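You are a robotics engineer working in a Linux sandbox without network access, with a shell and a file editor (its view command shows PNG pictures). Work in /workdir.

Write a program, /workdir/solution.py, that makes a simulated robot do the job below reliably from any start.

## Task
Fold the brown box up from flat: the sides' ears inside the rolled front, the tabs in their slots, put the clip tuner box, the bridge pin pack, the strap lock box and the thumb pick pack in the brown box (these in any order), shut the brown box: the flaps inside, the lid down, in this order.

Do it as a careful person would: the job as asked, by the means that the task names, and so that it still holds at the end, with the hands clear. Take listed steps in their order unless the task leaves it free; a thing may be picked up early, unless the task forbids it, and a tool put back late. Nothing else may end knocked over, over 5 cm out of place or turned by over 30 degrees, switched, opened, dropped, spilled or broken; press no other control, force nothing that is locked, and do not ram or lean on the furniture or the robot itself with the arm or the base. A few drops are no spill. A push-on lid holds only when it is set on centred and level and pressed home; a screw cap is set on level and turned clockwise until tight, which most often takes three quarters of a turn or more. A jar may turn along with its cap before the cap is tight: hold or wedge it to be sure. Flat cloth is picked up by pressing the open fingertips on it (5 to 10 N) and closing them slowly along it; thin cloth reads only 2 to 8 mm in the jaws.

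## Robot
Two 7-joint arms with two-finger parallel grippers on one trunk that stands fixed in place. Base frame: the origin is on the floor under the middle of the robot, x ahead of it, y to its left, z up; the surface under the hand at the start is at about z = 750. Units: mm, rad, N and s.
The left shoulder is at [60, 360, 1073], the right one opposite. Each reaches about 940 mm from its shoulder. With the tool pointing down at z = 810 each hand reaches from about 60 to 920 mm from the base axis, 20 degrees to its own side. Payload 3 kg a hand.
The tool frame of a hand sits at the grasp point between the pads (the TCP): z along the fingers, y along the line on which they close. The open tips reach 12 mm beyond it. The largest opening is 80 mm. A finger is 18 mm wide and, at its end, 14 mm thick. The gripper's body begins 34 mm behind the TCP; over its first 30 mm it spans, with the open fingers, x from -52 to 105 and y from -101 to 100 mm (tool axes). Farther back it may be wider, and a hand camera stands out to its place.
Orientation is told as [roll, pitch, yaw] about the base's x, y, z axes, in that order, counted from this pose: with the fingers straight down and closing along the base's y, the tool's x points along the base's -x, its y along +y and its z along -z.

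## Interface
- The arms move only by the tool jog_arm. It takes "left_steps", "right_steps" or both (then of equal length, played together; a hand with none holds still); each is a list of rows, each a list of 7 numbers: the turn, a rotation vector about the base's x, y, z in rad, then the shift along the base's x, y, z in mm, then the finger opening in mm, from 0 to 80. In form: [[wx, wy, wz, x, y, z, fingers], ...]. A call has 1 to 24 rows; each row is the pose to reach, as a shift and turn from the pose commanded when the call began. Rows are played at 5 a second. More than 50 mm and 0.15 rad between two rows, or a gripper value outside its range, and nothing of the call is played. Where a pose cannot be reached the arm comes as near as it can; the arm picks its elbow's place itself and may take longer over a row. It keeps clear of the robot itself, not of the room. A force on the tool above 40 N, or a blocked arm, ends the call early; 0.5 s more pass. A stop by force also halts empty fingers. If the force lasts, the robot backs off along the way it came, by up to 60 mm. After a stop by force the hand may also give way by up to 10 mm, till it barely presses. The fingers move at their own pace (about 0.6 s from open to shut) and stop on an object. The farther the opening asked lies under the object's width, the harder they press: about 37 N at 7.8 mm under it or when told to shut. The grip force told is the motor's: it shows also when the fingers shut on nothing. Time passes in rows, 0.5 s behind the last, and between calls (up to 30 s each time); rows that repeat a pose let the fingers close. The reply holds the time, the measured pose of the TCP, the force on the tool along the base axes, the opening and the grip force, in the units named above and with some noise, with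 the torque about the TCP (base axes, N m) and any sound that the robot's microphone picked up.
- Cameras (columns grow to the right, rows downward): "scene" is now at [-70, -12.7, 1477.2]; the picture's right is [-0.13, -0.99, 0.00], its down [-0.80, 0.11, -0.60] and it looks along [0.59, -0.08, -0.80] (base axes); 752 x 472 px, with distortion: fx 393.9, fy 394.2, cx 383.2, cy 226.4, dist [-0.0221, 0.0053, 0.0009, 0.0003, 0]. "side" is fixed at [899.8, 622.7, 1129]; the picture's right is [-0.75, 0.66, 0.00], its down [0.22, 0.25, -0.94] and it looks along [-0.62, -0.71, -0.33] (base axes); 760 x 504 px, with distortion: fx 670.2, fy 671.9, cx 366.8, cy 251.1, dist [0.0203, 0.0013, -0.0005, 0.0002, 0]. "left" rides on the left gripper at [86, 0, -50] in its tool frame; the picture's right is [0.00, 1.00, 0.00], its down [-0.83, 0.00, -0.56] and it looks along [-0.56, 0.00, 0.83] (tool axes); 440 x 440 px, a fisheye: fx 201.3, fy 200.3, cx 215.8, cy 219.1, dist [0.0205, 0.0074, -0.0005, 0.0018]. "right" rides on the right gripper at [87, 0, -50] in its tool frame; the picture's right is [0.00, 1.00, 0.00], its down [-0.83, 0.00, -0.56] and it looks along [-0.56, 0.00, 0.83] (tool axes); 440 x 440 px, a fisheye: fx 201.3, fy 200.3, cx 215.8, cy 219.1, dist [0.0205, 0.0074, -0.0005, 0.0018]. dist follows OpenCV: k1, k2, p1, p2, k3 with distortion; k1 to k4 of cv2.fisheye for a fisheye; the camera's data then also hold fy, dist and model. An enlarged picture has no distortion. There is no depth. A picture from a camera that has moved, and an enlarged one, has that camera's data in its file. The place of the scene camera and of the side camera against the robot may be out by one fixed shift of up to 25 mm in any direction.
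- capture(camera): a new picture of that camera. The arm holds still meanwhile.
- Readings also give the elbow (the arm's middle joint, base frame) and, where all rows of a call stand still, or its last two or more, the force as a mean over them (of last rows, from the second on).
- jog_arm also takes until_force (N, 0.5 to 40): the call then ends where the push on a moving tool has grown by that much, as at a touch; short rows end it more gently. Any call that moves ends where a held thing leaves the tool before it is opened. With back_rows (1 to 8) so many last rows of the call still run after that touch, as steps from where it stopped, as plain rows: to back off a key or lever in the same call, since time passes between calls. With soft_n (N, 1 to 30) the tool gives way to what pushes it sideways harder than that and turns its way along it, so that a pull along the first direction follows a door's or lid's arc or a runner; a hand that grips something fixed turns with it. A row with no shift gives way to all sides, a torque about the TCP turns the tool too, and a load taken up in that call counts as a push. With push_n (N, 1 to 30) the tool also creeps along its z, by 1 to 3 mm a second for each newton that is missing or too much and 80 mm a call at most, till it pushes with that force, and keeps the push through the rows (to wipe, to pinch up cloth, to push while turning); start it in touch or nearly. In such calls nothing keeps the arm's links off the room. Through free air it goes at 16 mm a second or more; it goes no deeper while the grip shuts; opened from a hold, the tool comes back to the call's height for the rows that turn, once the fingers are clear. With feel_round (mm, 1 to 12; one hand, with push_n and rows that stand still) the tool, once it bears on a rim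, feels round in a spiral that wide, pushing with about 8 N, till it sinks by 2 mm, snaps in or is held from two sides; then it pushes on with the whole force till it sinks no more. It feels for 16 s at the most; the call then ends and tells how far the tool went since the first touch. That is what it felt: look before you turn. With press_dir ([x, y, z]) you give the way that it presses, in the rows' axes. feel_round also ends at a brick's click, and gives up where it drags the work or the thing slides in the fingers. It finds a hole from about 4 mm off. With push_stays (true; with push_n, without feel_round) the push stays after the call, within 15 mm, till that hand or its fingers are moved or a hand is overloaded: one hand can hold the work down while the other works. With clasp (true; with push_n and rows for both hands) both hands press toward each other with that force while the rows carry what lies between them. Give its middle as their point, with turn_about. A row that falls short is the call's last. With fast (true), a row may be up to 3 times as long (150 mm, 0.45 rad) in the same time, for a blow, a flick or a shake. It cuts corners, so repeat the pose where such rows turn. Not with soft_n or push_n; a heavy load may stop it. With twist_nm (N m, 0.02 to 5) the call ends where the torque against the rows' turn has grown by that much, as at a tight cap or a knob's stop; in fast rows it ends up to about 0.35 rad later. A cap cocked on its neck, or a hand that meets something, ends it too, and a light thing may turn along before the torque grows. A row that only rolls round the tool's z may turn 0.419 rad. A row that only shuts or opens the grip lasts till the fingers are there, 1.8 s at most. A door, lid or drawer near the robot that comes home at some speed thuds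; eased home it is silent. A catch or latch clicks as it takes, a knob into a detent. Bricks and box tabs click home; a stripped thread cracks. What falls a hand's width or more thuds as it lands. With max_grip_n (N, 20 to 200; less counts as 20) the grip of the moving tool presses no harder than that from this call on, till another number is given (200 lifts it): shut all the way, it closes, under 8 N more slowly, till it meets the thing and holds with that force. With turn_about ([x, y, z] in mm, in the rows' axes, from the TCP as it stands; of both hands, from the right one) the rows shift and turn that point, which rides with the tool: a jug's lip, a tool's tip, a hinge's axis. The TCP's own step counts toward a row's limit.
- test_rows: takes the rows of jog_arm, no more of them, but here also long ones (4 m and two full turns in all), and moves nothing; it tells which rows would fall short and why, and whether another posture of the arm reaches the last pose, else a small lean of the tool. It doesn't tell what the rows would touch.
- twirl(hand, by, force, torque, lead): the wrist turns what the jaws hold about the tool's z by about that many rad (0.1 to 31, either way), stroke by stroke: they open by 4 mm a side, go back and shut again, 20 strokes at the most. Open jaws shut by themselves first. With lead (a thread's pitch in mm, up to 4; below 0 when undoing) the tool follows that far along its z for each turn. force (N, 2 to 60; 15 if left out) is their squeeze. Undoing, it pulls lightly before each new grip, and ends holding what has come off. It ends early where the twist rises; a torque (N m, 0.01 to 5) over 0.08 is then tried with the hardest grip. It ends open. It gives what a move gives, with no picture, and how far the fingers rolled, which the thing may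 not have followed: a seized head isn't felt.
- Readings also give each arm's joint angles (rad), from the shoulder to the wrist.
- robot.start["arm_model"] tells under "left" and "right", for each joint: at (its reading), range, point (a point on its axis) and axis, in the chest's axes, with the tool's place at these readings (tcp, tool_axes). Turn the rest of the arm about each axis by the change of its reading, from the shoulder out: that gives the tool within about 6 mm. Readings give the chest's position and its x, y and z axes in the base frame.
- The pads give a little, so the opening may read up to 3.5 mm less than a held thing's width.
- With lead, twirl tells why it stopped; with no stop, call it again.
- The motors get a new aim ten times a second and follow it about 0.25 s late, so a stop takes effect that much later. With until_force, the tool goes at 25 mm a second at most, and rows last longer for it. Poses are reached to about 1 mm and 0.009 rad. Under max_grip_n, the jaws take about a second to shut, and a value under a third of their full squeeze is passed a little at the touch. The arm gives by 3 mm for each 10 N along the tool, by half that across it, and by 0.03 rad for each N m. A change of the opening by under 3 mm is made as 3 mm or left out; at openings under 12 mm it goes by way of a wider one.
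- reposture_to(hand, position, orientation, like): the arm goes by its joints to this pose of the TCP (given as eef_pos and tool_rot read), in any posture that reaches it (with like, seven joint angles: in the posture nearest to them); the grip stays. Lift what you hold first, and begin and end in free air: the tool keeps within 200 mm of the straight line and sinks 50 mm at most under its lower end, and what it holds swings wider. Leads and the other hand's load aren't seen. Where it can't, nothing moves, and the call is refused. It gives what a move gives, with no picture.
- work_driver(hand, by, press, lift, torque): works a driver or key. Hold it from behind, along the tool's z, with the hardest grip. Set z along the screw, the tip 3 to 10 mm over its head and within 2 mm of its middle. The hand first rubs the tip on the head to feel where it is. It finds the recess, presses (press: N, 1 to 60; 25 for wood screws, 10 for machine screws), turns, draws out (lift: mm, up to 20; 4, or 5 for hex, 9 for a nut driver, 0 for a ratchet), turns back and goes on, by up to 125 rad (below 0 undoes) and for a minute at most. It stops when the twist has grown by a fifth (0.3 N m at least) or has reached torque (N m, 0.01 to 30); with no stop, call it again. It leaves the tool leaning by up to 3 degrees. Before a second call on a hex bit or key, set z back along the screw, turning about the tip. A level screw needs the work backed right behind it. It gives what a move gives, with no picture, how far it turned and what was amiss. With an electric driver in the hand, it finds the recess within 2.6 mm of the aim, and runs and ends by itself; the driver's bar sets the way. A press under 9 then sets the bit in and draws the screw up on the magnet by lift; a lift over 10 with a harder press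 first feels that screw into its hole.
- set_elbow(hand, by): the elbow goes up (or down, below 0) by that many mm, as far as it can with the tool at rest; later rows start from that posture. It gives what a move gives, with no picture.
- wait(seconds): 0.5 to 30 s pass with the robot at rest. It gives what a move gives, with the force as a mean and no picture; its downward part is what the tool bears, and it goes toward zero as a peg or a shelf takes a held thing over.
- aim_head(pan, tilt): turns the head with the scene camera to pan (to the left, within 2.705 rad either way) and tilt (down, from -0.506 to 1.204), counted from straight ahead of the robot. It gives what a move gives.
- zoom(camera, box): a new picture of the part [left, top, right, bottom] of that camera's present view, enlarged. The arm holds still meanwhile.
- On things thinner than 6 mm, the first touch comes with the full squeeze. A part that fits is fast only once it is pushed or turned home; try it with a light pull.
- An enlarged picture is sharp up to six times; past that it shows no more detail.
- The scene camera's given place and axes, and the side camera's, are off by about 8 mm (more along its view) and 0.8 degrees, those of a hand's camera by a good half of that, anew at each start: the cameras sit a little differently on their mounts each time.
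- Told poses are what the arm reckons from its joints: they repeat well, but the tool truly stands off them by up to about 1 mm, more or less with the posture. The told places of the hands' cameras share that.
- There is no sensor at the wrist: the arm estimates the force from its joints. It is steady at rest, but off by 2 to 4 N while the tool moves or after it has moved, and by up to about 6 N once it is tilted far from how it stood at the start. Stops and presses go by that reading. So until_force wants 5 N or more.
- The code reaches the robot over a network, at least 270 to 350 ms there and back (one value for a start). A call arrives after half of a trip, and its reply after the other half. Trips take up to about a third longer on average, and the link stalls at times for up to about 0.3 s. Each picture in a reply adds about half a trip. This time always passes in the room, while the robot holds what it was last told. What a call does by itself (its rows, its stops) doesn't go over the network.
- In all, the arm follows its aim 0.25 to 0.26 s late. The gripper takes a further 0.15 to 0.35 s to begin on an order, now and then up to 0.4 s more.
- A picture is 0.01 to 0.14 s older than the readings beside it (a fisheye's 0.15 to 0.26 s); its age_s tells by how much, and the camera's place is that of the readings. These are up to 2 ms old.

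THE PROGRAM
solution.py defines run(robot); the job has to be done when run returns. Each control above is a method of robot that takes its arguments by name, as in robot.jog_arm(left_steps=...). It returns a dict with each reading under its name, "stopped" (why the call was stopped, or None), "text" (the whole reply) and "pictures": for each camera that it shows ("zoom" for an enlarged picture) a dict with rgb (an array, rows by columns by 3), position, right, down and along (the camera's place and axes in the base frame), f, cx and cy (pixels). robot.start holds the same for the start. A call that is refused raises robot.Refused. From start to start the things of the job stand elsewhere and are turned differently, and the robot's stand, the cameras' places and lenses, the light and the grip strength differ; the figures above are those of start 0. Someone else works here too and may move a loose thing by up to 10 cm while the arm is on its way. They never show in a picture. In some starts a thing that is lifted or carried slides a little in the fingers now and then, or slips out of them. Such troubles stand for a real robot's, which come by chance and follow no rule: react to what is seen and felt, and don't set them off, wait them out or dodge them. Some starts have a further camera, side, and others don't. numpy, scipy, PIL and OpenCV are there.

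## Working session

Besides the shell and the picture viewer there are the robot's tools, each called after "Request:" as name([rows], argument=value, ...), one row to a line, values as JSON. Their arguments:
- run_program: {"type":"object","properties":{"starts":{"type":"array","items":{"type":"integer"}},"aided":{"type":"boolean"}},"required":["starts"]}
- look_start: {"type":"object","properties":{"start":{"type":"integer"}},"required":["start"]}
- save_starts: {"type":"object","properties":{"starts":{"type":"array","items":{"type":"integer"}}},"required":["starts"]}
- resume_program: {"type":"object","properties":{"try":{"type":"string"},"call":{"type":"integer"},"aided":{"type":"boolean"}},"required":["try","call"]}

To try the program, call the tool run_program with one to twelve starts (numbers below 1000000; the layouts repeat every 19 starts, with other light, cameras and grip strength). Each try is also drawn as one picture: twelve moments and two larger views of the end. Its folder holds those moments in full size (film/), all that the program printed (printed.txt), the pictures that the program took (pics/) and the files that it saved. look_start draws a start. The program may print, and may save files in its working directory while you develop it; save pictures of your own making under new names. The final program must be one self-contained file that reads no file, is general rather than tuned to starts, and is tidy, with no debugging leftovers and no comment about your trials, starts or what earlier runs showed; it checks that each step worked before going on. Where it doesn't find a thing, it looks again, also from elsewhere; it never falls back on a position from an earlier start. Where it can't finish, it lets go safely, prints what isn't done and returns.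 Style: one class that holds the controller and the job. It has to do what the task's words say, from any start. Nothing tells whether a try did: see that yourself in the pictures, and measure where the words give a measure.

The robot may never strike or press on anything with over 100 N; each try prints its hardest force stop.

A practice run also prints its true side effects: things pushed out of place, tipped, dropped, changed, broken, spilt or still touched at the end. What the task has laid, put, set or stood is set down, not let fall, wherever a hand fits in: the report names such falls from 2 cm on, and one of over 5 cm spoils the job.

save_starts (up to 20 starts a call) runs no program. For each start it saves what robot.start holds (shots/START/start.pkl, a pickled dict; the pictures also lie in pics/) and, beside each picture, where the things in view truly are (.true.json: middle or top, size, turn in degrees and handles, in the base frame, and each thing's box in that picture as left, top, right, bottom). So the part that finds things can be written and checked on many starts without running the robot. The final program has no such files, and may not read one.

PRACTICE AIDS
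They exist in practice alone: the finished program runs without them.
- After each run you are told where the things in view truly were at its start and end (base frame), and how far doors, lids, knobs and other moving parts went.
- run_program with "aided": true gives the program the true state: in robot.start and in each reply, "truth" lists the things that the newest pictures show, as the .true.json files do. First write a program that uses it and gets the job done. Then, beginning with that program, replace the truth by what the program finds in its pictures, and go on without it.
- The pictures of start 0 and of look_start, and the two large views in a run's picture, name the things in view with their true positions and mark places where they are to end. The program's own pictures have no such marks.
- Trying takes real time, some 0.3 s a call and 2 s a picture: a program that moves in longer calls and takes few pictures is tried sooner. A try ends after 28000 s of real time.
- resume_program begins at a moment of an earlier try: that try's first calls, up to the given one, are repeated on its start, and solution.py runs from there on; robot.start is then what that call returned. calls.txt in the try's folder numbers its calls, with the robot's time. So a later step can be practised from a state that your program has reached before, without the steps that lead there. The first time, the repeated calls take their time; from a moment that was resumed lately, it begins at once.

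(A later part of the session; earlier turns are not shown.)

Request:
run_program(starts=[133,141,143,150,47,31,39,110,168,163,164,166], aided=true)

```text
start 133: the program ran to its end; ended at 928 s after 438 calls; force stops 1, the hardest at 40 N; side effects: none; picture: runs/108_start133/film.png
truly, at the start (base frame, mm): brown box middle [470.0, -182.0, 751.0], turned 3.0 degrees; clip tuner box middle [413.0, -466.0, 759.0], turned -106.0 degrees; brown box inside top [470.0, -181.0, 753.0], turned 3.0 degrees; bridge pin pack middle [383.0, 216.0, 758.0], turned -86.0 degrees; strap lock box middle [568.0, -462.0, 759.0], turned 48.0 degrees; thumb pick pack middle [511.0, 246.0, 758.0], turned -52.0 degrees; brown box inner wall middle [480.0, -355.0, 751.0], turned to 0.0 degrees (shut 90.0, open 0.0); brown box wall top middle [479.0, -327.0, 751.0], turned to -0.0 degrees (shut 90.0, open 0.0); brown box front wall middle [477.0, -299.0, 751.0], turned to -0.0 degrees (shut 90.0, open 0.0); brown box right front ear middle [571.0, -294.0, 751.0], turned to -0.0 degrees (shut 90.0, open 0.0); brown box left front ear middle [383.0, -305.0, 751.0], turned to -0.0 degrees (shut 90.0, open 0.0); brown box right side middle [564.0, -177.0, 751.0], turned to -0.0 degrees (shut 90.0, open 0.0); brown box left side middle [376.0, -188.0, 751.0], turned to -0.0 degrees (shut 90.0, open 0.0); brown box right lid wing middle [540.0, 54.0, 751.0], turned to 0.0 degrees (shut 90.0, open 0.0); felt polishing block middle [730.0, -30.0, 763.0], turned -18.0 degrees; cross screwdriver middle [645.0, 120.0, 765.0], turned -97.0 degrees
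truly, at the end (base frame, mm): brown box middle [462.0, -135.0, 751.0], turned -1.0 degrees; clip tuner box middle [437.0, -168.0, 762.0], turned 179.0 degrees; brown box inside top [462.0, -134.0, 753.0], turned -1.0 degrees; bridge pin pack middle [494.0, -164.0, 761.0], turned -91.0 degrees; strap lock box middle [484.0, -97.0, 762.0], turned -1.0 degrees; thumb pick pack middle [429.0, -101.0, 761.0], turned -88.0 degrees; brown box wall top middle [460.0, -224.0, 802.0], turned to 76.5 degrees (shut 90.0, open 0.0); brown box right front ear middle [500.0, -224.0, 777.0], turned to 89.6 degrees (shut 90.0, open 0.0); brown box front wall middle [460.0, -227.0, 777.0], turned to 89.6 degrees (shut 90.0, open 0.0); brown box inner wall middle [460.0, -220.0, 778.0], turned to 102.5 degrees (shut 90.0, open 0.0); brown box lid flap middle [460.0, -216.0, 775.0], turned to 86.8 degrees (shut 90.0, open 0.0); brown box left front ear middle [420.0, -223.0, 777.0], turned to 89.6 degrees (shut 90.0, open 0.0); brown box lid middle [462.0, -129.0, 799.0], turned to 93.2 degrees (shut 90.0, open 0.0); brown box right side middle [531.0, -137.0, 777.0], turned to 89.8 degrees (shut 90.0, open 0.0); brown box right lid wing middle [525.0, -133.0, 779.0], turned to 92.8 degrees (shut 90.0, open 0.0); cross screwdriver middle [645.0, 120.0, 765.0], turned -97.0 degrees
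truly, parts that move: brown box inner wall turns from 90 (shut) to 0 (open) degrees: 0 at the start, 0 to 121.4 on the way, 102.5 at the end; brown box wall top turns from 90 (shut) to 0 (open) degrees: -0 at the start, -0 to 80.9 on the way, 76.5 at the end; brown box front wall turns from 90 (shut) to 0 (open) degrees: -0 at the start, -0.1 to 90.6 on the way, 89.6 at the end; brown box right front ear turns from 90 (shut) to 0 (open) degrees: -0 at the start, -54.8 to 90 on the way, 89.6 at the end; brown box left front ear turns from 90 (shut) to 0 (open) degrees: -0 at the start, -57.5 to 154.2 on the way, 89.6 at the end; brown box right side turns from 90 (shut) to 0 (open) degrees: -0 at the start, -0 to 154.3 on the way, 89.8 at the end; brown box left side turns from 90 (shut) to 0 (open) degrees: -0 at the start, -0 to 154.9 on the way, 89.6 at the end; brown box right lid wing turns from 90 (shut) to 0 (open) degrees: 0 at the start, -0.1 to 171.2 on the way, 92.8 at the end
Trouble while trying to bring the blank to the bench's edge: stopped in row 8 (right hand): the force on the tool passed its limit at 40 N (the readings are from after the stop); the commanded pose is now the measured one

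start 141: the program ran to its end; ended at 776 s after 374 calls; force stops 1, the hardest at 40 N; side effects: none; picture: runs/108_start141/film.png
truly, at the start (base frame, mm): brown box middle [485.0, -165.0, 751.0], turned 6.0 degrees; clip tuner box middle [469.0, -442.0, 759.0], turned -82.0 degrees; brown box inside top [485.0, -164.0, 753.0], turned 6.0 degrees; bridge pin pack middle [438.0, 317.0, 758.0], turned 7.0 degrees; strap lock box middle [546.0, -430.0, 759.0], turned -75.0 degrees; thumb pick pack middle [619.0, 248.0, 758.0], turned -78.0 degrees; brown box right lid wing middle [543.0, 74.0, 751.0], turned to 0.0 degrees (shut 90.0, open 0.0); brown box lid flap middle [448.0, 168.0, 751.0], turned to 0.0 degrees (shut 90.0, open 0.0); brown box lid middle [460.0, 62.0, 751.0], turned to 0.0 degrees (shut 90.0, open 0.0); cross screwdriver middle [695.0, 170.0, 765.0], turned -97.0 degrees; brown box right back ear middle [566.0, -39.0, 751.0], turned to 0.0 degrees (shut 90.0, open 0.0); brown box left lid wing middle [376.0, 56.0, 751.0], turned to 0.0 degrees (shut 90.0, open 0.0); brown box right front ear middle [591.0, -272.0, 751.0], turned to -0.0 degrees (shut 90.0, open 0.0); brown box inner wall middle [504.0, -337.0, 751.0], turned to 0.0 degrees (shut 90.0, open 0.0); brown box back wall middle [472.0, -49.0, 751.0], turned to -0.0 degrees (shut 90.0, open 0.0); brown box wall top middle [501.0, -310.0, 751.0], turned to -0.0 degrees (shut 90.0, open 0.0)
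truly, at the end (base frame, mm): brown box middle [463.0, -115.0, 751.0], turned -1.0 degrees; clip tuner box middle [439.0, -145.0, 762.0], turned 179.0 degrees; brown box inside top [463.0, -113.0, 753.0], turned -1.0 degrees; bridge pin pack middle [498.0, -142.0, 761.0], turned 88.0 degrees; strap lock box middle [490.0, -74.0, 762.0], turned 178.0 degrees; thumb pick pack middle [430.0, -77.0, 761.0], turned -92.0 degrees; brown box wall top middle [462.0, -203.0, 802.0], turned to 89.2 degrees (shut 90.0, open 0.0); brown box right front ear middle [501.0, -204.0, 777.0], turned to 89.6 degrees (shut 90.0, open 0.0); brown box front wall middle [462.0, -206.0, 777.0], turned to 89.4 degrees (shut 90.0, open 0.0); brown box inner wall middle [462.0, -199.0, 777.0], turned to 90.0 degrees (shut 90.0, open 0.0); brown box lid flap middle [462.0, -195.0, 775.0], turned to 85.8 degrees (shut 90.0, open 0.0); brown box left front ear middle [422.0, -202.0, 777.0], turned to 89.6 degrees (shut 90.0, open 0.0); brown box lid middle [463.0, -108.0, 798.0], turned to 94.0 degrees (shut 90.0, open 0.0); brown box right side middle [532.0, -116.0, 777.0], turned to 89.8 degrees (shut 90.0, open 0.0); brown box right lid wing middle [528.0, -112.0, 779.0], turned to 90.0 degrees (shut 90.0, open 0.0); brown box left lid wing middle [398.0, -109.0, 779.0], turned to 88.8 degrees (shut 90.0, open 0.0)
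truly, parts that move: brown box right lid wing turns from 90 (shut) to 0 (open) degrees: 0 at the start, -0.1 to 170.6 on the way, 90 at the end; brown box lid flap turns from 90 (shut) to 0 (open) degrees: 0 at the start, -0.3 to 112.8 on the way, 85.8 at the end; brown box lid turns from 90 (shut) to 0 (open) degrees: 0 at the start, -2.6 to 94 on the way, 94 at the end; brown box right back ear turns from 90 (shut) to 0 (open) degrees: 0 at the start, -52.5 to 91.1 on the way, 90.2 at the end; brown box left lid wing turns from 90 (shut) to 0 (open) degrees: 0 at the start, -0.2 to 163.1 on the way, 88.8 at the end; brown box right front ear turns from 90 (shut) to 0 (open) degrees: -0 at the start, -52.6 to 90.6 on the way, 89.6 at the end; brown box inner wall turns from 90 (shut) to 0 (open) degrees: 0 at the start, 0 to 121.8 on the way, 90 at the end; brown box back wall turns from 90 (shut) to 0 (open) degrees: -0 at the start, -0 to 90.5 on the way, 88 at the end
Trouble while trying to roll the front in: stopped in row 11 (right hand): the force on the tool passed its limit at 40 N (the readings are from after the stop); the commanded pose is now the measured one

start 143: the program ran to its end; ended at 830 s after 385 calls; force stops 0; side effects: none; picture: runs/108_start143/film.png
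truly, at the start (base frame, mm): brown box middle [371.0, -71.0, 751.0], turned 18.0 degrees; clip tuner box middle [270.0, -312.0, 759.0], turned -87.0 degrees; brown box inside top [370.0, -70.0, 753.0], turned 18.0 degrees; bridge pin pack middle [370.0, 397.0, 758.0], turned -150.0 degrees; strap lock box middle [412.0, -322.0, 759.0], turned -11.0 degrees; thumb pick pack middle [420.0, 295.0, 758.0], turned -64.0 degrees; felt polishing block middle [630.0, 120.0, 763.0], turned -18.0 degrees; largest hex key middle [627.0, 280.0, 765.0], turned to -0.0 degrees (shut 0.0, open 180.0); second hex key middle [633.0, 286.0, 765.0], turned to -0.0 degrees (shut 0.0, open 180.0); third hex key middle [637.0, 292.0, 765.0], turned to -0.0 degrees (shut 0.0, open 180.0); folding hex key set middle [635.0, 280.0, 761.0], turned -78.0 degrees; smallest hex key middle [641.0, 297.0, 765.0], turned to -0.0 degrees (shut 0.0, open 180.0); brown box right front ear middle [497.0, -154.0, 751.0], turned to -0.0 degrees (shut 90.0, open 0.0); felt oiling block middle [612.0, 30.0, 763.0], turned 18.0 degrees; microfibre cloth middle [637.0, -252.0, 753.0], its own corners [[502.0, -140.0, 753.0], [523.0, -378.0, 754.0], [764.0, -359.0, 753.0], [743.0, -121.0, 753.0]], 100% lying open; wax tin lid middle [845.0, 135.0, 767.0], turned -90.0 degrees
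truly, at the end (base frame, mm): brown box middle [407.0, -46.0, 751.0], turned -1.0 degrees; clip tuner box middle [383.0, -77.0, 762.0], turned 179.0 degrees; brown box inside top [407.0, -45.0, 753.0], turned -1.0 degrees; bridge pin pack middle [440.0, -72.0, 761.0], turned -93.0 degrees; strap lock box middle [432.0, -5.0, 762.0], turned -1.0 degrees; thumb pick pack middle [372.0, -8.0, 761.0], turned -91.0 degrees; brown box wall top middle [405.0, -135.0, 802.0], turned to 86.3 degrees (shut 90.0, open 0.0); brown box right front ear middle [445.0, -136.0, 777.0], turned to 89.6 degrees (shut 90.0, open 0.0); brown box front wall middle [405.0, -138.0, 777.0], turned to 89.4 degrees (shut 90.0, open 0.0); brown box inner wall middle [405.0, -131.0, 777.0], turned to 92.9 degrees (shut 90.0, open 0.0); brown box lid flap middle [405.0, -127.0, 775.0], turned to 87.1 degrees (shut 90.0, open 0.0); brown box left front ear middle [365.0, -134.0, 777.0], turned to 89.6 degrees (shut 90.0, open 0.0); cross screwdriver middle [545.0, 270.0, 765.0], turned -97.0 degrees; brown box lid middle [407.0, -41.0, 798.0], turned to 93.0 degrees (shut 90.0, open 0.0); brown box right side middle [476.0, -48.0, 777.0], turned to 89.9 degrees (shut 90.0, open 0.0); brown box right lid wing middle [472.0, -45.0, 779.0], turned to 90.0 degrees (shut 90.0, open 0.0)
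truly, parts that move: largest hex key turns from 0 (shut) to 180 (open) degrees: -0 at the start, -0 to -0 on the way, -0 at the end; second hex key turns from 0 (shut) to 180 (open) degrees: -0 at the start, -0 to -0 on the way, -0 at the end; third hex key turns from 0 (shut) to 180 (open) degrees: -0 at the start, -0 to -0 on the way, -0 at the end; smallest hex key turns from 0 (shut) to 180 (open) degrees: -0 at the start, -0 to -0 on the way, -0 at the end; brown box right front ear turns from 90 (shut) to 0 (open) degrees: -0 at the start, -59.8 to 90 on the way, 89.6 at the end; brown box right lid wing turns from 90 (shut) to 0 (open) degrees: 0 at the start, -0.1 to 170.3 on the way, 90 at the end; brown box wall top turns from 90 (shut) to 0 (open) degrees: -0 at the start, -0 to 97.4 on the way, 86.3 at the end; brown box left front ear turns from 90 (shut) to 0 (open) degrees: -0 at the start, -63.7 to 155.7 on the way, 89.6 at the end

start 150: the program ran to its end; ended at 827 s after 410 calls; force stops 0; side effects: none; picture: runs/108_start150/film.png
truly, at the start (base frame, mm): brown box middle [345.0, 21.0, 751.0], turned -21.0 degrees; clip tuner box middle [332.0, -248.0, 759.0], turned 35.0 degrees; brown box inside top [346.0, 23.0, 753.0], turned -21.0 degrees; bridge pin pack middle [295.0, 448.0, 758.0], turned -106.0 degrees; strap lock box middle [445.0, -291.0, 759.0], turned -102.0 degrees; thumb pick pack middle [387.0, 395.0, 758.0], turned -130.0 degrees; microfibre cloth middle [637.0, -202.0, 753.0], its own corners [[502.0, -90.0, 753.0], [523.0, -328.0, 754.0], [764.0, -309.0, 753.0], [743.0, -71.0, 753.0]], 100% lying open; cross screwdriver middle [545.0, 320.0, 765.0], turned -97.0 degrees; largest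 hex key middle [627.0, 330.0, 765.0], turned to -0.0 degrees (shut 0.0, open 180.0); brown box lid flap middle [463.0, 335.0, 751.0], turned to 0.0 degrees (shut 90.0, open 0.0); second hex key middle [633.0, 336.0, 765.0], turned to -0.0 degrees (shut 0.0, open 180.0); third hex key middle [638.0, 342.0, 765.0], turned to -0.0 degrees (shut 0.0, open 180.0); smallest hex key middle [641.0, 347.0, 765.0], turned to -0.0 degrees (shut 0.0, open 180.0); folding hex key set middle [635.0, 330.0, 761.0], turned -78.0 degrees; brown box right lid wing middle [505.0, 208.0, 751.0], turned to -0.0 degrees (shut 90.0, open 0.0); brown box lid middle [425.0, 235.0, 751.0], turned to -0.0 degrees (shut 90.0, open 0.0)
truly, at the end (base frame, mm): brown box middle [414.0, -54.0, 751.0], turned -1.0 degrees; clip tuner box middle [388.0, -87.0, 762.0], turned -2.0 degrees; brown box inside top [414.0, -53.0, 753.0], turned -1.0 degrees; bridge pin pack middle [449.0, -82.0, 761.0], turned -91.0 degrees; strap lock box middle [442.0, -14.0, 762.0], turned 179.0 degrees; thumb pick pack middle [384.0, -18.0, 761.0], turned -91.0 degrees; brown box wall top middle [412.0, -143.0, 802.0], turned to 87.1 degrees (shut 90.0, open 0.0); brown box right front ear middle [452.0, -144.0, 777.0], turned to 89.6 degrees (shut 90.0, open 0.0); brown box front wall middle [412.0, -146.0, 777.0], turned to 89.4 degrees (shut 90.0, open 0.0); brown box inner wall middle [412.0, -139.0, 777.0], turned to 92.1 degrees (shut 90.0, open 0.0); cross screwdriver middle [545.0, 320.0, 765.0], turned -97.0 degrees; brown box lid flap middle [413.0, -135.0, 775.0], turned to 86.3 degrees (shut 90.0, open 0.0); brown box left front ear middle [372.0, -142.0, 777.0], turned to 89.6 degrees (shut 90.0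, open 0.0); brown box lid middle [415.0, -48.0, 798.0], turned to 93.7 degrees (shut 90.0, open 0.0); largest hex key middle [627.0, 330.0, 765.0], turned to -0.0 degrees (shut 0.0, open 180.0); second hex key middle [633.0, 336.0, 765.0], turned to -0.0 degrees (shut 0.0, open 180.0)
truly, parts that move: largest hex key turns from 0 (shut) to 180 (open) degrees: -0 at the start, -0 to -0 on the way, -0 at the end; brown box lid flap turns from 90 (shut) to 0 (open) degrees: 0 at the start, -0.1 to 116.1 on the way, 86.3 at the end; second hex key turns from 0 (shut) to 180 (open) degrees: -0 at the start, -0 to -0 on the way, -0 at the end; third hex key turns from 0 (shut) to 180 (open) degrees: -0 at the start, -0 to -0 on the way, -0 at the end; smallest hex key turns from 0 (shut) to 180 (open) degrees: -0 at the start, -0 to -0 on the way, -0 at the end; brown box right lid wing turns from 90 (shut) to 0 (open) degrees: -0 at the start, -0.1 to 167.8 on the way, 89.7 at the end; brown box lid turns from 90 (shut) to 0 (open) degrees: -0 at the start, -2.6 to 93.7 on the way, 93.7 at the end; brown box right front ear turns from 90 (shut) to 0 (open) degrees: 0 at the start, -59 to 89.9 on the way, 89.6 at the end
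Trouble while trying to clear the way: the clip tuner box is not between the fingers

start 47: the program ran to its end; ended at 644 s after 310 calls; force stops 0; side effects: none; picture: runs/108_start47/film.png
truly, at the start (base frame, mm): brown box middle [602.0, -53.0, 751.0], turned -11.0 degrees; clip tuner box middle [561.0, -379.0, 759.0], turned -51.0 degrees; brown box inside top [602.0, -51.0, 753.0], turned -11.0 degrees; bridge pin pack middle [575.0, 362.0, 758.0], turned -77.0 degrees; strap lock box middle [705.0, -387.0, 759.0], turned 65.0 degrees; thumb pick pack middle [694.0, 354.0, 758.0], turned -164.0 degrees; brown box left lid wing middle [562.0, 190.0, 751.0], turned to 0.0 degrees (shut 90.0, open 0.0); brown box left back ear middle [531.0, 79.0, 751.0], turned to 0.0 degrees (shut 90.0, open 0.0); brown box lid middle [644.0, 171.0, 751.0], turned to 0.0 degrees (shut 90.0, open 0.0); brown box inner wall middle [570.0, -223.0, 751.0], turned to 0.0 degrees (shut 90.0, open 0.0); brown box back wall middle [624.0, 62.0, 751.0], turned to -0.0 degrees (shut 90.0, open 0.0); brown box wall top middle [575.0, -196.0, 751.0], turned to -0.0 degrees (shut 90.0, open 0.0); brown box lid flap middle [664.0, 276.0, 751.0], turned to 0.0 degrees (shut 90.0, open 0.0); brown box right front ear middle [673.0, -186.0, 751.0], turned to -0.0 degrees (shut 90.0, open 0.0); brown box front wall middle [580.0, -168.0, 751.0], turned to -0.0 degrees (shut 90.0, open 0.0); brown box left side middle [509.0, -36.0, 751.0], turned to -0.0 degrees (shut 90.0, open 0.0)
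truly, at the end (base frame, mm): brown box middle [565.0, -67.0, 751.0], turned 0.0 degrees; clip tuner box middle [543.0, -99.0, 762.0], turned 179.0 degrees; brown box inside top [565.0, -65.0, 753.0], turned 0.0 degrees; bridge pin pack middle [604.0, -95.0, 761.0], turned -91.0 degrees; strap lock box middle [591.0, -27.0, 762.0], turned -1.0 degrees; thumb pick pack middle [533.0, -29.0, 761.0], turned -91.0 degrees; brown box wall top middle [565.0, -156.0, 802.0], turned to 84.9 degrees (shut 90.0, open 0.0); brown box right front ear middle [605.0, -156.0, 777.0], turned to 89.6 degrees (shut 90.0, open 0.0); brown box front wall middle [565.0, -159.0, 777.0], turned to 89.4 degrees (shut 90.0, open 0.0); brown box inner wall middle [565.0, -152.0, 777.0], turned to 94.3 degrees (shut 90.0, open 0.0); brown box lid flap middle [565.0, -147.0, 775.0], turned to 85.3 degrees (shut 90.0, open 0.0); brown box left front ear middle [525.0, -155.0, 777.0], turned to 89.6 degrees (shut 90.0, open 0.0); brown box lid middle [565.0, -60.0, 798.0], turned to 94.4 degrees (shut 90.0, open 0.0); brown box right side middle [635.0, -67.0, 777.0], turned to 89.7 degrees (shut 90.0, open 0.0); brown box right lid wing middle [630.0, -63.0, 778.0], turned to 90.1 degrees (shut 90.0, open 0.0); brown box left side middle [496.0, -67.0, 777.0], turned to 89.6 degrees (shut 90.0, open 0.0)
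truly, parts that move: brown box left lid wing turns from 90 (shut) to 0 (open) degrees: 0 at the start, -0.1 to 165 on the way, 88.6 at the end; brown box left back ear turns from 90 (shut) to 0 (open) degrees: 0 at the start, -53.8 to 172 on the way, 89.9 at the end; brown box lid turns from 90 (shut) to 0 (open) degrees: 0 at the start, -3.1 to 94.4 on the way, 94.4 at the end; brown box inner wall turns from 90 (shut) to 0 (open) degrees: 0 at the start, 0 to 102.2 on the way, 94.3 at the end; brown box back wall turns from 90 (shut) to 0 (open) degrees: -0 at the start, -0 to 90.5 on the way, 87.7 at the end; brown box wall top turns from 90 (shut) to 0 (open) degrees: -0 at the start, -0 to 97.4 on the way, 84.9 at the end; brown box lid flap turns from 90 (shut) to 0 (open) degrees: 0 at the start, -0.2 to 108.8 on the way, 85.3 at the end; brown box right front ear turns from 90 (shut) to 0 (open) degrees: -0 at the start, -48.8 to 90 on the way, 89.6 at the end

start 31: the program ran to its end; ended at 802 s after 390 calls; force stops 3, the hardest at 50 N; side effects: none; picture: runs/108_start31/film.png
truly, at the start (base frame, mm): brown box middle [420.0, -62.0, 751.0], turned 22.0 degrees; clip tuner box middle [366.0, -329.0, 759.0], turned -98.0 degrees; brown box inside top [419.0, -61.0, 753.0], turned 22.0 degrees; bridge pin pack middle [402.0, 389.0, 758.0], turned -78.0 degrees; strap lock box middle [443.0, -328.0, 759.0], turned -145.0 degrees; thumb pick pack middle [488.0, 381.0, 758.0], turned 160.0 degrees; brown box inner wall middle [485.0, -223.0, 751.0], turned to 0.0 degrees (shut 90.0, open 0.0); brown box wall top middle [474.0, -197.0, 751.0], turned to -0.0 degrees (shut 90.0, open 0.0); brown box front wall middle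 [464.0, -171.0, 751.0], turned to -0.0 degrees (shut 90.0, open 0.0); brown box right front ear middle [551.0, -136.0, 751.0], turned to -0.0 degrees (shut 90.0, open 0.0); brown box left front ear middle [377.0, -207.0, 751.0], turned to -0.0 degrees (shut 90.0, open 0.0); brown box right side middle [507.0, -27.0, 751.0], turned to -0.0 degrees (shut 90.0, open 0.0); microfibre cloth middle [687.0, -252.0, 753.0], its own corners [[552.0, -140.0, 753.0], [573.0, -378.0, 754.0], [814.0, -359.0, 753.0], [793.0, -121.0, 753.0]], 100% lying open; brown box left side middle [333.0, -98.0, 751.0], turned to -0.0 degrees (shut 90.0, open 0.0); marker pen middle [585.0, -10.0, 759.0], turned -99.0 degrees; cross screwdriver middle [595.0, 270.0, 765.0], turned -97.0 degrees
truly, at the end (base frame, mm): brown box middle [441.0, -177.0, 751.0], turned 1.0 degrees; clip tuner box middle [416.0, -202.0, 762.0], turned 180.0 degrees; brown box inside top [441.0, -175.0, 753.0], turned 1.0 degrees; bridge pin pack middle [483.0, -195.0, 761.0], turned -90.0 degrees; strap lock box middle [465.0, -128.0, 762.0], turned -178.0 degrees; thumb pick pack middle [413.0, -134.0, 761.0], turned -89.0 degrees; brown box wall top middle [442.0, -265.0, 802.0], turned to 86.9 degrees (shut 90.0, open 0.0); brown box right front ear middle [482.0, -264.0, 777.0], turned to 89.6 degrees (shut 90.0, open 0.0); brown box front wall middle [443.0, -268.0, 777.0], turned to 89.4 degrees (shut 90.0, open 0.0); brown box inner wall middle [442.0, -261.0, 777.0], turned to 92.3 degrees (shut 90.0, open 0.0); brown box lid flap middle [437.0, 18.0, 956.0], turned to 64.5 degrees (shut 90.0, open 0.0); brown box left front ear middle [402.0, -266.0, 777.0], turned to 89.6 degrees (shut 90.0, open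 0.0); cross screwdriver middle [595.0, 270.0, 765.0], turned -97.0 degrees; brown box lid middle [438.0, -9.0, 863.0], turned to 19.5 degrees (shut 90.0, open 0.0); brown box right lid wing middle [503.0, -24.0, 875.0], turned to 89.4 degrees (shut 90.0, open 0.0); brown box right side middle [510.0, -175.0, 777.0], turned to 89.5 degrees (shut 90.0, open 0.0)
truly, parts that move: brown box inner wall turns from 90 (shut) to 0 (open) degrees: 0 at the start, 0 to 109.3 on the way, 92.3 at the end; brown box wall top turns from 90 (shut) to 0 (open) degrees: -0 at the start, -0 to 97.4 on the way, 86.9 at the end; brown box front wall turns from 90 (shut) to 0 (open) degrees: -0 at the start, -0.1 to 90 on the way, 89.4 at the end; brown box right front ear turns from 90 (shut) to 0 (open) degrees: -0 at the start, -55.9 to 89.9 on the way, 89.6 at the end; brown box left front ear turns from 90 (shut) to 0 (open) degrees: -0 at the start, -62.1 to 154.1 on the way, 89.6 at the end; brown box right side turns from 90 (shut) to 0 (open) degrees: -0 at the start, -0.1 to 154.7 on the way, 89.5 at the end; brown box left side turns from 90 (shut) to 0 (open) degrees: -0 at the start, -0 to 156.3 on the way, 89 at the end; brown box right lid wing turns from 90 (shut) to 0 (open) degrees: 0 at the start, -0.1 to 169.8 on the way, 89.4 at the end
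Trouble while trying to clear the way: a finger came down on something
Trouble while trying to swing the lid over: stopped in row 4 (left hand): the force on the tool passed its limit at 48 N (the readings are from after the stop); the commanded pose is now the measured one
Trouble while trying to swing the lid over: stopped in row 4 (left hand): the force on the tool passed its limit at 49 N (the readings are from after the stop); the commanded pose is now the measured one
Trouble while trying to swing the lid over: stopped in row 4 (left hand): the force on the tool passed its limit at 50 N (the readings are from after the stop); the commanded pose is now the measured one
Not done: shutting the box (could not swing the lid over).

start 39: the program ran to its end; ended at 662 s after 332 calls; force stops 0; side effects: none; picture: runs/108_start39/film.png
truly, at the start (base frame, mm): brown box middle [479.0, -80.0, 751.0], turned -3.0 degrees; clip tuner box middle [502.0, -350.0, 759.0], turned -58.0 degrees; brown box inside top [479.0, -78.0, 753.0], turned -3.0 degrees; bridge pin pack middle [468.0, 353.0, 758.0], turned -96.0 degrees; strap lock box middle [630.0, -351.0, 759.0], turned -79.0 degrees; thumb pick pack middle [622.0, 331.0, 758.0], turned -98.0 degrees; cross screwdriver middle [695.0, 220.0, 765.0], turned -97.0 degrees; brown box right lid wing middle [575.0, 147.0, 751.0], turned to 0.0 degrees (shut 90.0, open 0.0); brown box lid flap middle [496.0, 255.0, 751.0], turned to 0.0 degrees (shut 90.0, open 0.0); brown box lid middle [490.0, 148.0, 751.0], turned to 0.0 degrees (shut 90.0, open 0.0); largest hex key middle [777.0, 230.0, 765.0], turned to -0.0 degrees (shut 0.0, open 180.0); second hex key middle [783.0, 236.0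, 765.0], turned to -0.0 degrees (shut 0.0, open 180.0); third hex key middle [787.0, 241.0, 765.0], turned to -0.0 degrees (shut 0.0, open 180.0); smallest hex key middle [791.0, 247.0, 765.0], turned to -0.0 degrees (shut 0.0, open 180.0); folding hex key set middle [785.0, 230.0, 761.0], turned -78.0 degrees; brown box right back ear middle [579.0, 31.0, 751.0], turned to 0.0 degrees (shut 90.0, open 0.0)
truly, at the end (base frame, mm): brown box middle [466.0, -91.0, 751.0], turned 0.0 degrees; clip tuner box middle [443.0, -123.0, 762.0], turned 180.0 degrees; brown box inside top [466.0, -89.0, 753.0], turned 0.0 degrees; bridge pin pack middle [501.0, -117.0, 761.0], turned -88.0 degrees; strap lock box middle [489.0, -50.0, 762.0], turned -179.0 degrees; thumb pick pack middle [435.0, -55.0, 761.0], turned -88.0 degrees; brown box wall top middle [467.0, -179.0, 802.0], turned to 87.8 degrees (shut 90.0, open 0.0); brown box right front ear middle [507.0, -179.0, 777.0], turned to 89.6 degrees (shut 90.0, open 0.0); brown box front wall middle [467.0, -183.0, 777.0], turned to 89.4 degrees (shut 90.0, open 0.0); brown box inner wall middle [467.0, -176.0, 777.0], turned to 91.4 degrees (shut 90.0, open 0.0); brown box lid flap middle [467.0, -171.0, 775.0], turned to 85.5 degrees (shut 90.0, open 0.0); brown box left front ear middle [427.0, -180.0, 777.0], turned to 89.6 degrees (shut 90.0, open 0.0); brown box lid middle [466.0, -84.0, 799.0], turned to 94.2 degrees (shut 90.0, open 0.0); brown box right side middle [535.0, -90.0, 777.0], turned to 89.9 degrees (shut 90.0, open 0.0); brown box right lid wing middle [531.0, -86.0, 779.0], turned to 89.9 degrees (shut 90.0, open 0.0); cross screwdriver middle [695.0, 220.0, 765.0], turned -97.0 degrees
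truly, parts that move: brown box right lid wing turns from 90 (shut) to 0 (open) degrees: 0 at the start, -0.1 to 169.5 on the way, 89.9 at the end; brown box lid flap turns from 90 (shut) to 0 (open) degrees: 0 at the start, 0 to 108.9 on the way, 85.5 at the end; brown box lid turns from 90 (shut) to 0 (open) degrees: 0 at the start, -2.6 to 94.2 on the way, 94.2 at the end; largest hex key turns from 0 (shut) to 180 (open) degrees: -0 at the start, -0 to -0 on the way, -0 at the end; second hex key turns from 0 (shut) to 180 (open) degrees: -0 at the start, -0 to -0 on the way, -0 at the end; third hex key turns from 0 (shut) to 180 (open) degrees: -0 at the start, -0 to -0 on the way, -0 at the end; smallest hex key turns from 0 (shut) to 180 (open) degrees: -0 at the start, -0 to -0 on the way, -0 at the end; brown box right back ear turns from 90 (shut) to 0 (open) degrees: 0 at the start, -53.2 to 91.3 on the way, 89.5 at the end

start 110: the program ran to its end; ended at 765 s after 374 calls; force stops 2, the hardest at 40 N; side effects: none; picture: runs/108_start110/film.png
truly, at the start (base frame, mm): brown box middle [527.0, -47.0, 751.0], turned 13.0 degrees; clip tuner box middle [432.0, -263.0, 759.0], turned -83.0 degrees; brown box inside top [527.0, -46.0, 753.0], turned 13.0 degrees; bridge pin pack middle [434.0, 388.0, 758.0], turned 17.0 degrees; strap lock box middle [591.0, -343.0, 759.0], turned -127.0 degrees; thumb pick pack middle [574.0, 342.0, 758.0], turned -75.0 degrees; brown box lid flap middle [453.0, 279.0, 751.0], turned to 0.0 degrees (shut 90.0, open 0.0); brown box lid middle [477.0, 175.0, 751.0], turned to 0.0 degrees (shut 90.0, open 0.0); brown box right lid wing middle [558.0, 197.0, 751.0], turned to 0.0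 degrees (shut 90.0, open 0.0); brown box left lid wing middle [394.0, 160.0, 751.0], turned to 0.0 degrees (shut 90.0, open 0.0); cross screwdriver middle [695.0, 270.0, 765.0], turned -97.0 degrees; brown box back wall middle [501.0, 66.0, 751.0], turned to -0.0 degrees (shut 90.0, open 0.0); brown box right back ear middle [593.0, 87.0, 751.0], turned to 0.0 degrees (shut 90.0, open 0.0); brown box inner wall middle [566.0, -216.0, 751.0], turned to 0.0 degrees (shut 90.0, open 0.0); brown box wall top middle [560.0, -189.0, 751.0], turned to -0.0 degrees (shut 90.0, open 0.0); brown box right front ear middle [645.0, -141.0, 751.0], turned to -0.0 degrees (shut 90.0, open 0.0)
truly, at the end (base frame, mm): brown box middle [460.0, -63.0, 751.0], turned 0.0 degrees; clip tuner box middle [433.0, -94.0, 762.0], turned 180.0 degrees; brown box inside top [460.0, -62.0, 753.0], turned 0.0 degrees; bridge pin pack middle [494.0, -89.0, 761.0], turned 90.0 degrees; strap lock box middle [483.0, -21.0, 762.0], turned 179.0 degrees; thumb pick pack middle [428.0, -26.0, 761.0], turned -90.0 degrees; brown box wall top middle [459.0, -152.0, 802.0], turned to 77.0 degrees (shut 90.0, open 0.0); brown box right front ear middle [499.0, -152.0, 777.0], turned to 89.6 degrees (shut 90.0, open 0.0); brown box front wall middle [459.0, -155.0, 777.0], turned to 89.6 degrees (shut 90.0, open 0.0); brown box inner wall middle [459.0, -148.0, 778.0], turned to 102.0 degrees (shut 90.0, open 0.0); brown box lid flap middle [459.0, -144.0, 775.0], turned to 86.3 degrees (shut 90.0, open 0.0); brown box left front ear middle [419.0, -152.0, 777.0], turned to 89.6 degrees (shut 90.0, open 0.0); brown box lid middle [460.0, -57.0, 798.0], turned to 93.7 degrees (shut 90.0, open 0.0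); brown box right side middle [529.0, -64.0, 777.0], turned to 89.6 degrees (shut 90.0, open 0.0); brown box right lid wing middle [524.0, -60.0, 779.0], turned to 90.0 degrees (shut 90.0, open 0.0); cross screwdriver middle [695.0, 270.0, 765.0], turned -97.0 degrees
truly, parts that move: brown box lid flap turns from 90 (shut) to 0 (open) degrees: 0 at the start, 0 to 118.9 on the way, 86.3 at the end; brown box lid turns from 90 (shut) to 0 (open) degrees: 0 at the start, -3.3 to 93.7 on the way, 93.7 at the end; brown box right lid wing turns from 90 (shut) to 0 (open) degrees: 0 at the start, -0.1 to 169.7 on the way, 90 at the end; brown box left lid wing turns from 90 (shut) to 0 (open) degrees: 0 at the start, -0.3 to 164 on the way, 88 at the end; brown box back wall turns from 90 (shut) to 0 (open) degrees: -0 at the start, -0 to 90.5 on the way, 88.5 at the end; brown box right back ear turns from 90 (shut) to 0 (open) degrees: 0 at the start, -56.3 to 91.7 on the way, 90.3 at the end; brown box inner wall turns from 90 (shut) to 0 (open) degrees: 0 at the start, 0 to 118.5 on the way, 102 at the end; brown box wall top turns from 90 (shut) to 0 (open) degrees: -0 at the start, -0 to 82.4 on the way, 77 at the end
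Trouble while trying to roll the front in: stopped in row 3 (right hand): the force on the tool passed its limit at 40 N (the readings are from after the stop); the commanded pose is now the measured one
Trouble while trying to roll the front in: stopped in row 4 (right hand): the force on the tool passed its limit at 40 N (the readings are from after the stop); the commanded pose is now the measured one
Trouble while trying to pack the clip tuner box: the clip tuner box has moved

start 168: the program ran to its end; ended at 971 s after 478 calls; force stops 2, the hardest at 45 N; side effects: none; picture: runs/108_start168/film.png
truly, at the start (base frame, mm): brown box middle [571.0, -3.0, 751.0], turned -35.0 degrees; clip tuner box middle [318.0, -154.0, 759.0], turned -103.0 degrees; brown box inside top [572.0, -2.0, 753.0], turned -35.0 degrees; bridge pin pack middle [843.0, 287.0, 758.0], turned 110.0 degrees; strap lock box middle [451.0, -298.0, 759.0], turned -110.0 degrees; thumb pick pack middle [867.0, 168.0, 758.0], turned -116.0 degrees; brown box left back ear middle [561.0, 146.0, 751.0], turned to 0.0 degrees (shut 90.0, open 0.0); brown box left lid wing middle [636.0, 234.0, 751.0], turned to 0.0 degrees (shut 90.0, open 0.0); brown box inner wall middle [471.0, -145.0, 751.0], turned to 0.0 degrees (shut 90.0, open 0.0); brown box wall top middle [487.0, -122.0, 751.0], turned to -0.0 degrees (shut 90.0, open 0.0); brown box right front ear middle [580.0, -153.0, 751.0], turned to -0.0 degrees (shut 90.0, open 0.0); brown box front wall middle [504.0, -99.0, 751.0], turned to -0.0 degrees (shut 90.0, open 0.0); brown box left side middle [494.0, 51.0, 751.0], turned to -0.0 degrees (shut 90.0, open 0.0); brown box back wall middle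 [638.0, 92.0, 751.0], turned to -0.0 degrees (shut 90.0, open 0.0); brown box lid middle [703.0, 183.0, 751.0], turned to 0.0 degrees (shut 90.0, open 0.0); microfibre cloth middle [626.0, -345.0, 753.0], its own corners [[610.0, -171.0, 753.0], [456.0, -354.0, 754.0], [640.0, -511.0, 753.0], [793.0, -328.0, 753.0]], 100% lying open
truly, at the end (base frame, mm): brown box middle [475.0, -41.0, 751.0], turned -44.0 degrees; clip tuner box middle [436.0, -47.0, 762.0], turned 135.0 degrees; brown box inside top [476.0, -40.0, 753.0], turned -44.0 degrees; bridge pin pack middle [484.0, -84.0, 761.0], turned 46.0 degrees; strap lock box middle [525.0, -28.0, 762.0], turned 136.0 degrees; thumb pick pack middle [477.0, 9.0, 761.0], turned -131.0 degrees; brown box wall top middle [413.0, -105.0, 802.0], turned to 84.9 degrees (shut 90.0, open 0.0); brown box right front ear middle [441.0, -132.0, 777.0], turned to 89.6 degrees (shut 90.0, open 0.0); brown box front wall middle [411.0, -107.0, 777.0], turned to 89.5 degrees (shut 90.0, open 0.0); brown box inner wall middle [415.0, -102.0, 777.0], turned to 94.3 degrees (shut 90.0, open 0.0); brown box lid flap middle [419.0, -99.0, 774.0], turned to 85.7 degrees (shut 90.0, open 0.0); brown box left front ear middle [384.0, -77.0, 777.0], turned to 89.6 degrees (shut 90.0, open 0.0); brown box lid middle [479.0, -37.0, 798.0], turned to 94.1 degrees (shut 90.0, open 0.0); brown box right side middle [524.0, -90.0, 777.0], turned to 89.7 degrees (shut 90.0, open 0.0); brown box right lid wing middle [524.0, -84.0, 778.0], turned to 88.7 degrees (shut 90.0, open 0.0); cross screwdriver middle [930.0, 89.0, 765.0], turned -142.0 degrees
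truly, parts that move: brown box left back ear turns from 90 (shut) to 0 (open) degrees: 0 at the start, -55.8 to 172 on the way, 92.8 at the end; brown box left lid wing turns from 90 (shut) to 0 (open) degrees: 0 at the start, -0.1 to 166.1 on the way, 89.3 at the end; brown box inner wall turns from 90 (shut) to 0 (open) degrees: 0 at the start, 0 to 121.6 on the way, 94.3 at the end; brown box wall top turns from 90 (shut) to 0 (open) degrees: -0 at the start, -0 to 86.2 on the way, 84.9 at the end; brown box right front ear turns from 90 (shut) to 0 (open) degrees: -0 at the start, -62.4 to 91.6 on the way, 89.6 at the end; brown box front wall turns from 90 (shut) to 0 (open) degrees: -0 at the start, -0.1 to 90.6 on the way, 89.5 at the end; brown box left side turns from 90 (shut) to 0 (open) degrees: -0 at the start, -0 to 155.3 on the way, 89.7 at the end; brown box back wall turns from 90 (shut) to 0 (open) degrees: -0 at the start, -0 to 90.5 on the way, 88.1 at the end
Trouble while trying to roll the front in: stopped in row 6 (right hand): the force on the tool passed its limit at 41 N (the readings are from after the stop); the commanded pose is now the measured one
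Trouble while trying to roll the front in: stopped in row 11 (right hand): the force on the tool passed its limit at 45 N (the readings are from after the stop); the commanded pose is now the measured one
Trouble while trying to pack the clip tuner box: the clip tuner box slipped out
Trouble while trying to pack the thumb pick pack: a finger came down on something
Trouble while trying to pack the thumb pick pack: the thumb pick pack has moved

start 163: the program ran to its end; ended at 908 s after 448 calls; force stops 0; side effects: none; picture: runs/108_start163/film.png
truly, at the start (base frame, mm): brown box middle [483.0, -132.0, 751.0], turned -11.0 degrees; clip tuner box middle [414.0, -395.0, 759.0], turned -79.0 degrees; brown box inside top [483.0, -130.0, 753.0], turned -11.0 degrees; bridge pin pack middle [387.0, 321.0, 758.0], turned -129.0 degrees; strap lock box middle [546.0, -351.0, 759.0], turned -97.0 degrees; thumb pick pack middle [489.0, 282.0, 758.0], turned -132.0 degrees; brown box inner wall middle [450.0, -302.0, 751.0], turned to -0.0 degrees (shut 90.0, open 0.0); cross screwdriver middle [645.0, 220.0, 765.0], turned -97.0 degrees; brown box right lid wing middle [609.0, 80.0, 751.0], turned to -0.0 degrees (shut 90.0, open 0.0); brown box wall top middle [455.0, -274.0, 751.0], turned to -0.0 degrees (shut 90.0, open 0.0); felt polishing block middle [730.0, 70.0, 763.0], turned -18.0 degrees; brown box front wall middle [461.0, -247.0, 751.0], turned to -0.0 degrees (shut 90.0, open 0.0); largest hex key middle [727.0, 230.0, 765.0], turned to -0.0 degrees (shut 0.0, open 180.0); second hex key middle [733.0, 236.0, 765.0], turned to -0.0 degrees (shut 0.0, open 180.0); brown box lid flap middle [546.0, 197.0, 751.0], turned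 to 0.0 degrees (shut 90.0, open 0.0); third hex key middle [737.0, 241.0, 765.0], turned to -0.0 degrees (shut 0.0, open 180.0)
truly, at the end (base frame, mm): brown box middle [461.0, -124.0, 751.0], turned 0.0 degrees; clip tuner box middle [438.0, -157.0, 762.0], turned 179.0 degrees; brown box inside top [461.0, -122.0, 753.0], turned 0.0 degrees; bridge pin pack middle [497.0, -150.0, 761.0], turned -90.0 degrees; strap lock box middle [487.0, -82.0, 762.0], turned -179.0 degrees; thumb pick pack middle [430.0, -87.0, 761.0], turned -90.0 degrees; brown box wall top middle [462.0, -212.0, 802.0], turned to 87.7 degrees (shut 90.0, open 0.0); brown box right front ear middle [502.0, -212.0, 777.0], turned to 89.6 degrees (shut 90.0, open 0.0); brown box front wall middle [462.0, -215.0, 777.0], turned to 89.4 degrees (shut 90.0, open 0.0); brown box inner wall middle [462.0, -208.0, 777.0], turned to 91.5 degrees (shut 90.0, open 0.0); brown box lid flap middle [462.0, -204.0, 774.0], turned to 86.4 degrees (shut 90.0, open 0.0); brown box left front ear middle [422.0, -212.0, 777.0], turned to 89.6 degrees (shut 90.0, open 0.0); cross screwdriver middle [645.0, 220.0, 765.0], turned -97.0 degrees; brown box lid middle [461.0, -117.0, 798.0], turned to 93.6 degrees (shut 90.0, open 0.0); brown box right side middle [530.0, -123.0, 777.0], turned to 89.6 degrees (shut 90.0, open 0.0); brown box right lid wing middle [526.0, -120.0, 779.0], turned to 89.9 degrees (shut 90.0, open 0.0)
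truly, parts that move: brown box inner wall turns from 90 (shut) to 0 (open) degrees: -0 at the start, -0 to 108.7 on the way, 91.5 at the end; brown box right lid wing turns from 90 (shut) to 0 (open) degrees: -0 at the start, -0.1 to 168.4 on the way, 89.9 at the end; brown box wall top turns from 90 (shut) to 0 (open) degrees: -0 at the start, -0 to 97.6 on the way, 87.7 at the end; brown box front wall turns from 90 (shut) to 0 (open) degrees: -0 at the start, -0.1 to 90.2 on the way, 89.4 at the end; largest hex key turns from 0 (shut) to 180 (open) degrees: -0 at the start, -0 to -0 on the way, -0 at the end; second hex key turns from 0 (shut) to 180 (open) degrees: -0 at the start, -0 to -0 on the way, -0 at the end; brown box lid flap turns from 90 (shut) to 0 (open) degrees: 0 at the start, 0 to 119.4 on the way, 86.4 at the end; third hex key turns from 0 (shut) to 180 (open) degrees: -0 at the start, -0 to -0 on the way, -0 at the end

start 164: the program ran to its end; ended at 815 s after 354 calls; force stops 0; side effects: none; picture: runs/108_start164/film.png
truly, at the start (base frame, mm): brown box middle [420.0, -62.0, 751.0], turned 22.0 degrees; clip tuner box middle [366.0, -329.0, 759.0], turned -98.0 degrees; brown box inside top [419.0, -61.0, 753.0], turned 22.0 degrees; bridge pin pack middle [402.0, 389.0, 758.0], turned -78.0 degrees; strap lock box middle [443.0, -328.0, 759.0], turned -145.0 degrees; thumb pick pack middle [488.0, 381.0, 758.0], turned 160.0 degrees; cross screwdriver middle [595.0, 270.0, 765.0], turned -97.0 degrees; largest hex key middle [677.0, 280.0, 765.0], turned to -0.0 degrees (shut 0.0, open 180.0); second hex key middle [683.0, 286.0, 765.0], turned to -0.0 degrees (shut 0.0, open 180.0); third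 hex key middle [687.0, 291.0, 765.0], turned to -0.0 degrees (shut 0.0, open 180.0); smallest hex key middle [691.0, 297.0, 765.0], turned to -0.0 degrees (shut 0.0, open 180.0); folding hex key set middle [685.0, 280.0, 761.0], turned -78.0 degrees; brown box inner wall middle [485.0, -223.0, 751.0], turned to 0.0 degrees (shut 90.0, open 0.0); brown box wall top middle [474.0, -197.0, 751.0], turned to -0.0 degrees (shut 90.0, open 0.0); brown box front wall middle [464.0, -171.0, 751.0], turned to -0.0 degrees (shut 90.0, open 0.0); brown box right front ear middle [551.0, -136.0, 751.0], turned to -0.0 degrees (shut 90.0, open 0.0)
truly, at the end (base frame, mm): brown box middle [436.0, -85.0, 751.0], turned -1.0 degrees; clip tuner box middle [413.0, -116.0, 762.0], turned 180.0 degrees; brown box inside top [436.0, -83.0, 753.0], turned -1.0 degrees; bridge pin pack middle [470.0, -112.0, 761.0], turned -90.0 degrees; strap lock box middle [460.0, -43.0, 762.0], turned 180.0 degrees; thumb pick pack middle [400.0, -44.0, 761.0], turned -85.0 degrees; brown box wall top middle [435.0, -173.0, 802.0], turned to 75.6 degrees (shut 90.0, open 0.0); brown box right front ear middle [475.0, -174.0, 777.0], turned to 89.6 degrees (shut 90.0, open 0.0); brown box front wall middle [435.0, -176.0, 777.0], turned to 89.6 degrees (shut 90.0, open 0.0); brown box inner wall middle [435.0, -169.0, 778.0], turned to 103.3 degrees (shut 90.0, open 0.0); brown box lid flap middle [435.0, -165.0, 777.0], turned to 86.9 degrees (shut 90.0, open 0.0); brown box left front ear middle [395.0, -173.0, 777.0], turned to 89.6 degrees (shut 90.0, open 0.0); cross screwdriver middle [595.0, 270.0, 765.0], turned -97.0 degrees; brown box lid middle [436.0, -78.0, 800.0], turned to 93.1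 degrees (shut 90.0, open 0.0); brown box right lid wing middle [500.0, -82.0, 780.0], turned to 91.8 degrees (shut 90.0, open 0.0); brown box right side middle [505.0, -86.0, 777.0], turned to 89.6 degrees (shut 90.0, open 0.0)
truly, parts that move: largest hex key turns from 0 (shut) to 180 (open) degrees: -0 at the start, -0 to -0 on the way, -0 at the end; second hex key turns from 0 (shut) to 180 (open) degrees: -0 at the start, -0 to -0 on the way, -0 at the end; third hex key turns from 0 (shut) to 180 (open) degrees: -0 at the start, -0 to -0 on the way, -0 at the end; smallest hex key turns from 0 (shut) to 180 (open) degrees: -0 at the start, -0 to -0 on the way, -0 at the end; brown box inner wall turns from 90 (shut) to 0 (open) degrees: 0 at the start, 0 to 123.6 on the way, 103.3 at the end; brown box wall top turns from 90 (shut) to 0 (open) degrees: -0 at the start, -0 to 80.4 on the way, 75.6 at the end; brown box front wall turns from 90 (shut) to 0 (open) degrees: -0 at the start, -0 to 90.8 on the way, 89.6 at the end; brown box right front ear turns from 90 (shut) to 0 (open) degrees: -0 at the start, -59 to 94.7 on the way, 89.6 at the end

start 166: the program ran to its end; ended at 766 s after 363 calls; force stops 0; side effects: none; picture: runs/108_start166/film.png
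truly, at the start (base frame, mm): brown box middle [407.0, -157.0, 751.0], turned 22.0 degrees; clip tuner box middle [381.0, -415.0, 759.0], turned -102.0 degrees; brown box inside top [407.0, -155.0, 753.0], turned 22.0 degrees; bridge pin pack middle [408.0, 244.0, 758.0], turned -83.0 degrees; strap lock box middle [508.0, -412.0, 759.0], turned -11.0 degrees; thumb pick pack middle [488.0, 210.0, 758.0], turned -82.0 degrees; cross screwdriver middle [595.0, 170.0, 765.0], turned -97.0 degrees; largest hex key middle [676.0, 181.0, 765.0], turned to -0.0 degrees (shut 0.0, open 180.0); second hex key middle [682.0, 186.0, 765.0], turned to -0.0 degrees (shut 0.0, open 180.0); brown box right lid wing middle [398.0, 90.0, 751.0], turned to 0.0 degrees (shut 90.0, open 0.0); third hex key middle [687.0, 192.0, 765.0], turned to -0.0 degrees (shut 0.0, open 180.0); folding hex key set middle [685.0, 180.0, 761.0], turned -78.0 degrees; smallest hex key middle [691.0, 198.0, 765.0], turned to -0.0 degrees (shut 0.0, open 180.0); felt polishing block middle [680.0, 20.0, 763.0], turned -18.0 degrees; brown box right back ear middle [451.0, -14.0, 751.0], turned to 0.0 degrees (shut 90.0, open 0.0); felt oiling block middle [662.0, -70.0, 763.0], turned 18.0 degrees
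truly, at the end (base frame, mm): brown box middle [439.0, -95.0, 751.0], turned -1.0 degrees; clip tuner box middle [417.0, -127.0, 762.0], turned 178.0 degrees; brown box inside top [439.0, -93.0, 753.0], turned -1.0 degrees; bridge pin pack middle [474.0, -124.0, 761.0], turned -91.0 degrees; strap lock box middle [465.0, -56.0, 762.0], turned -1.0 degrees; thumb pick pack middle [409.0, -60.0, 761.0], turned -91.0 degrees; brown box wall top middle [437.0, -183.0, 802.0], turned to 88.5 degrees (shut 90.0, open 0.0); brown box right front ear middle [477.0, -184.0, 776.0], turned to 89.6 degrees (shut 90.0, open 0.0); brown box front wall middle [437.0, -187.0, 777.0], turned to 89.4 degrees (shut 90.0, open 0.0); brown box inner wall middle [437.0, -179.0, 777.0], turned to 90.7 degrees (shut 90.0, open 0.0); brown box lid flap middle [437.0, -175.0, 775.0], turned to 85.8 degrees (shut 90.0, open 0.0); brown box left front ear middle [397.0, -182.0, 777.0], turned to 89.6 degrees (shut 90.0, open 0.0); cross screwdriver middle [595.0, 170.0, 765.0], turned -97.0 degrees; brown box lid middle [439.0, -88.0, 799.0], turned to 94.0 degrees (shut 90.0, open 0.0); brown box right side middle [508.0, -96.0, 777.0], turned to 90.1 degrees (shut 90.0, open 0.0); brown box right lid wing middle [503.0, -92.0, 779.0], turned to 90.1 degrees (shut 90.0, open 0.0)
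truly, parts that move: largest hex key turns from 0 (shut) to 180 (open) degrees: -0 at the start, -0 to -0 on the way, -0 at the end; second hex key turns from 0 (shut) to 180 (open) degrees: -0 at the start, -0 to -0 on the way, -0 at the end; brown box right lid wing turns from 90 (shut) to 0 (open) degrees: 0 at the start, -0.1 to 171.1 on the way, 90.1 at the end; third hex key turns from 0 (shut) to 180 (open) degrees: -0 at the start, -0 to -0 on the way, -0 at the end; smallest hex key turns from 0 (shut) to 180 (open) degrees: -0 at the start, -0 to -0 on the way, -0 at the end; brown box right back ear turns from 90 (shut) to 0 (open) degrees: 0 at the start, -53.2 to 90.9 on the way, 89.5 at the end; brown box left front ear turns from 90 (shut) to 0 (open) degrees: -0 at the start, -59.9 to 154.2 on the way, 89.6 at the end; brown box front wall turns from 90 (shut) to 0 (open) degrees: -0 at the start, -0.1 to 90.5 on the way, 89.4 at the end
```

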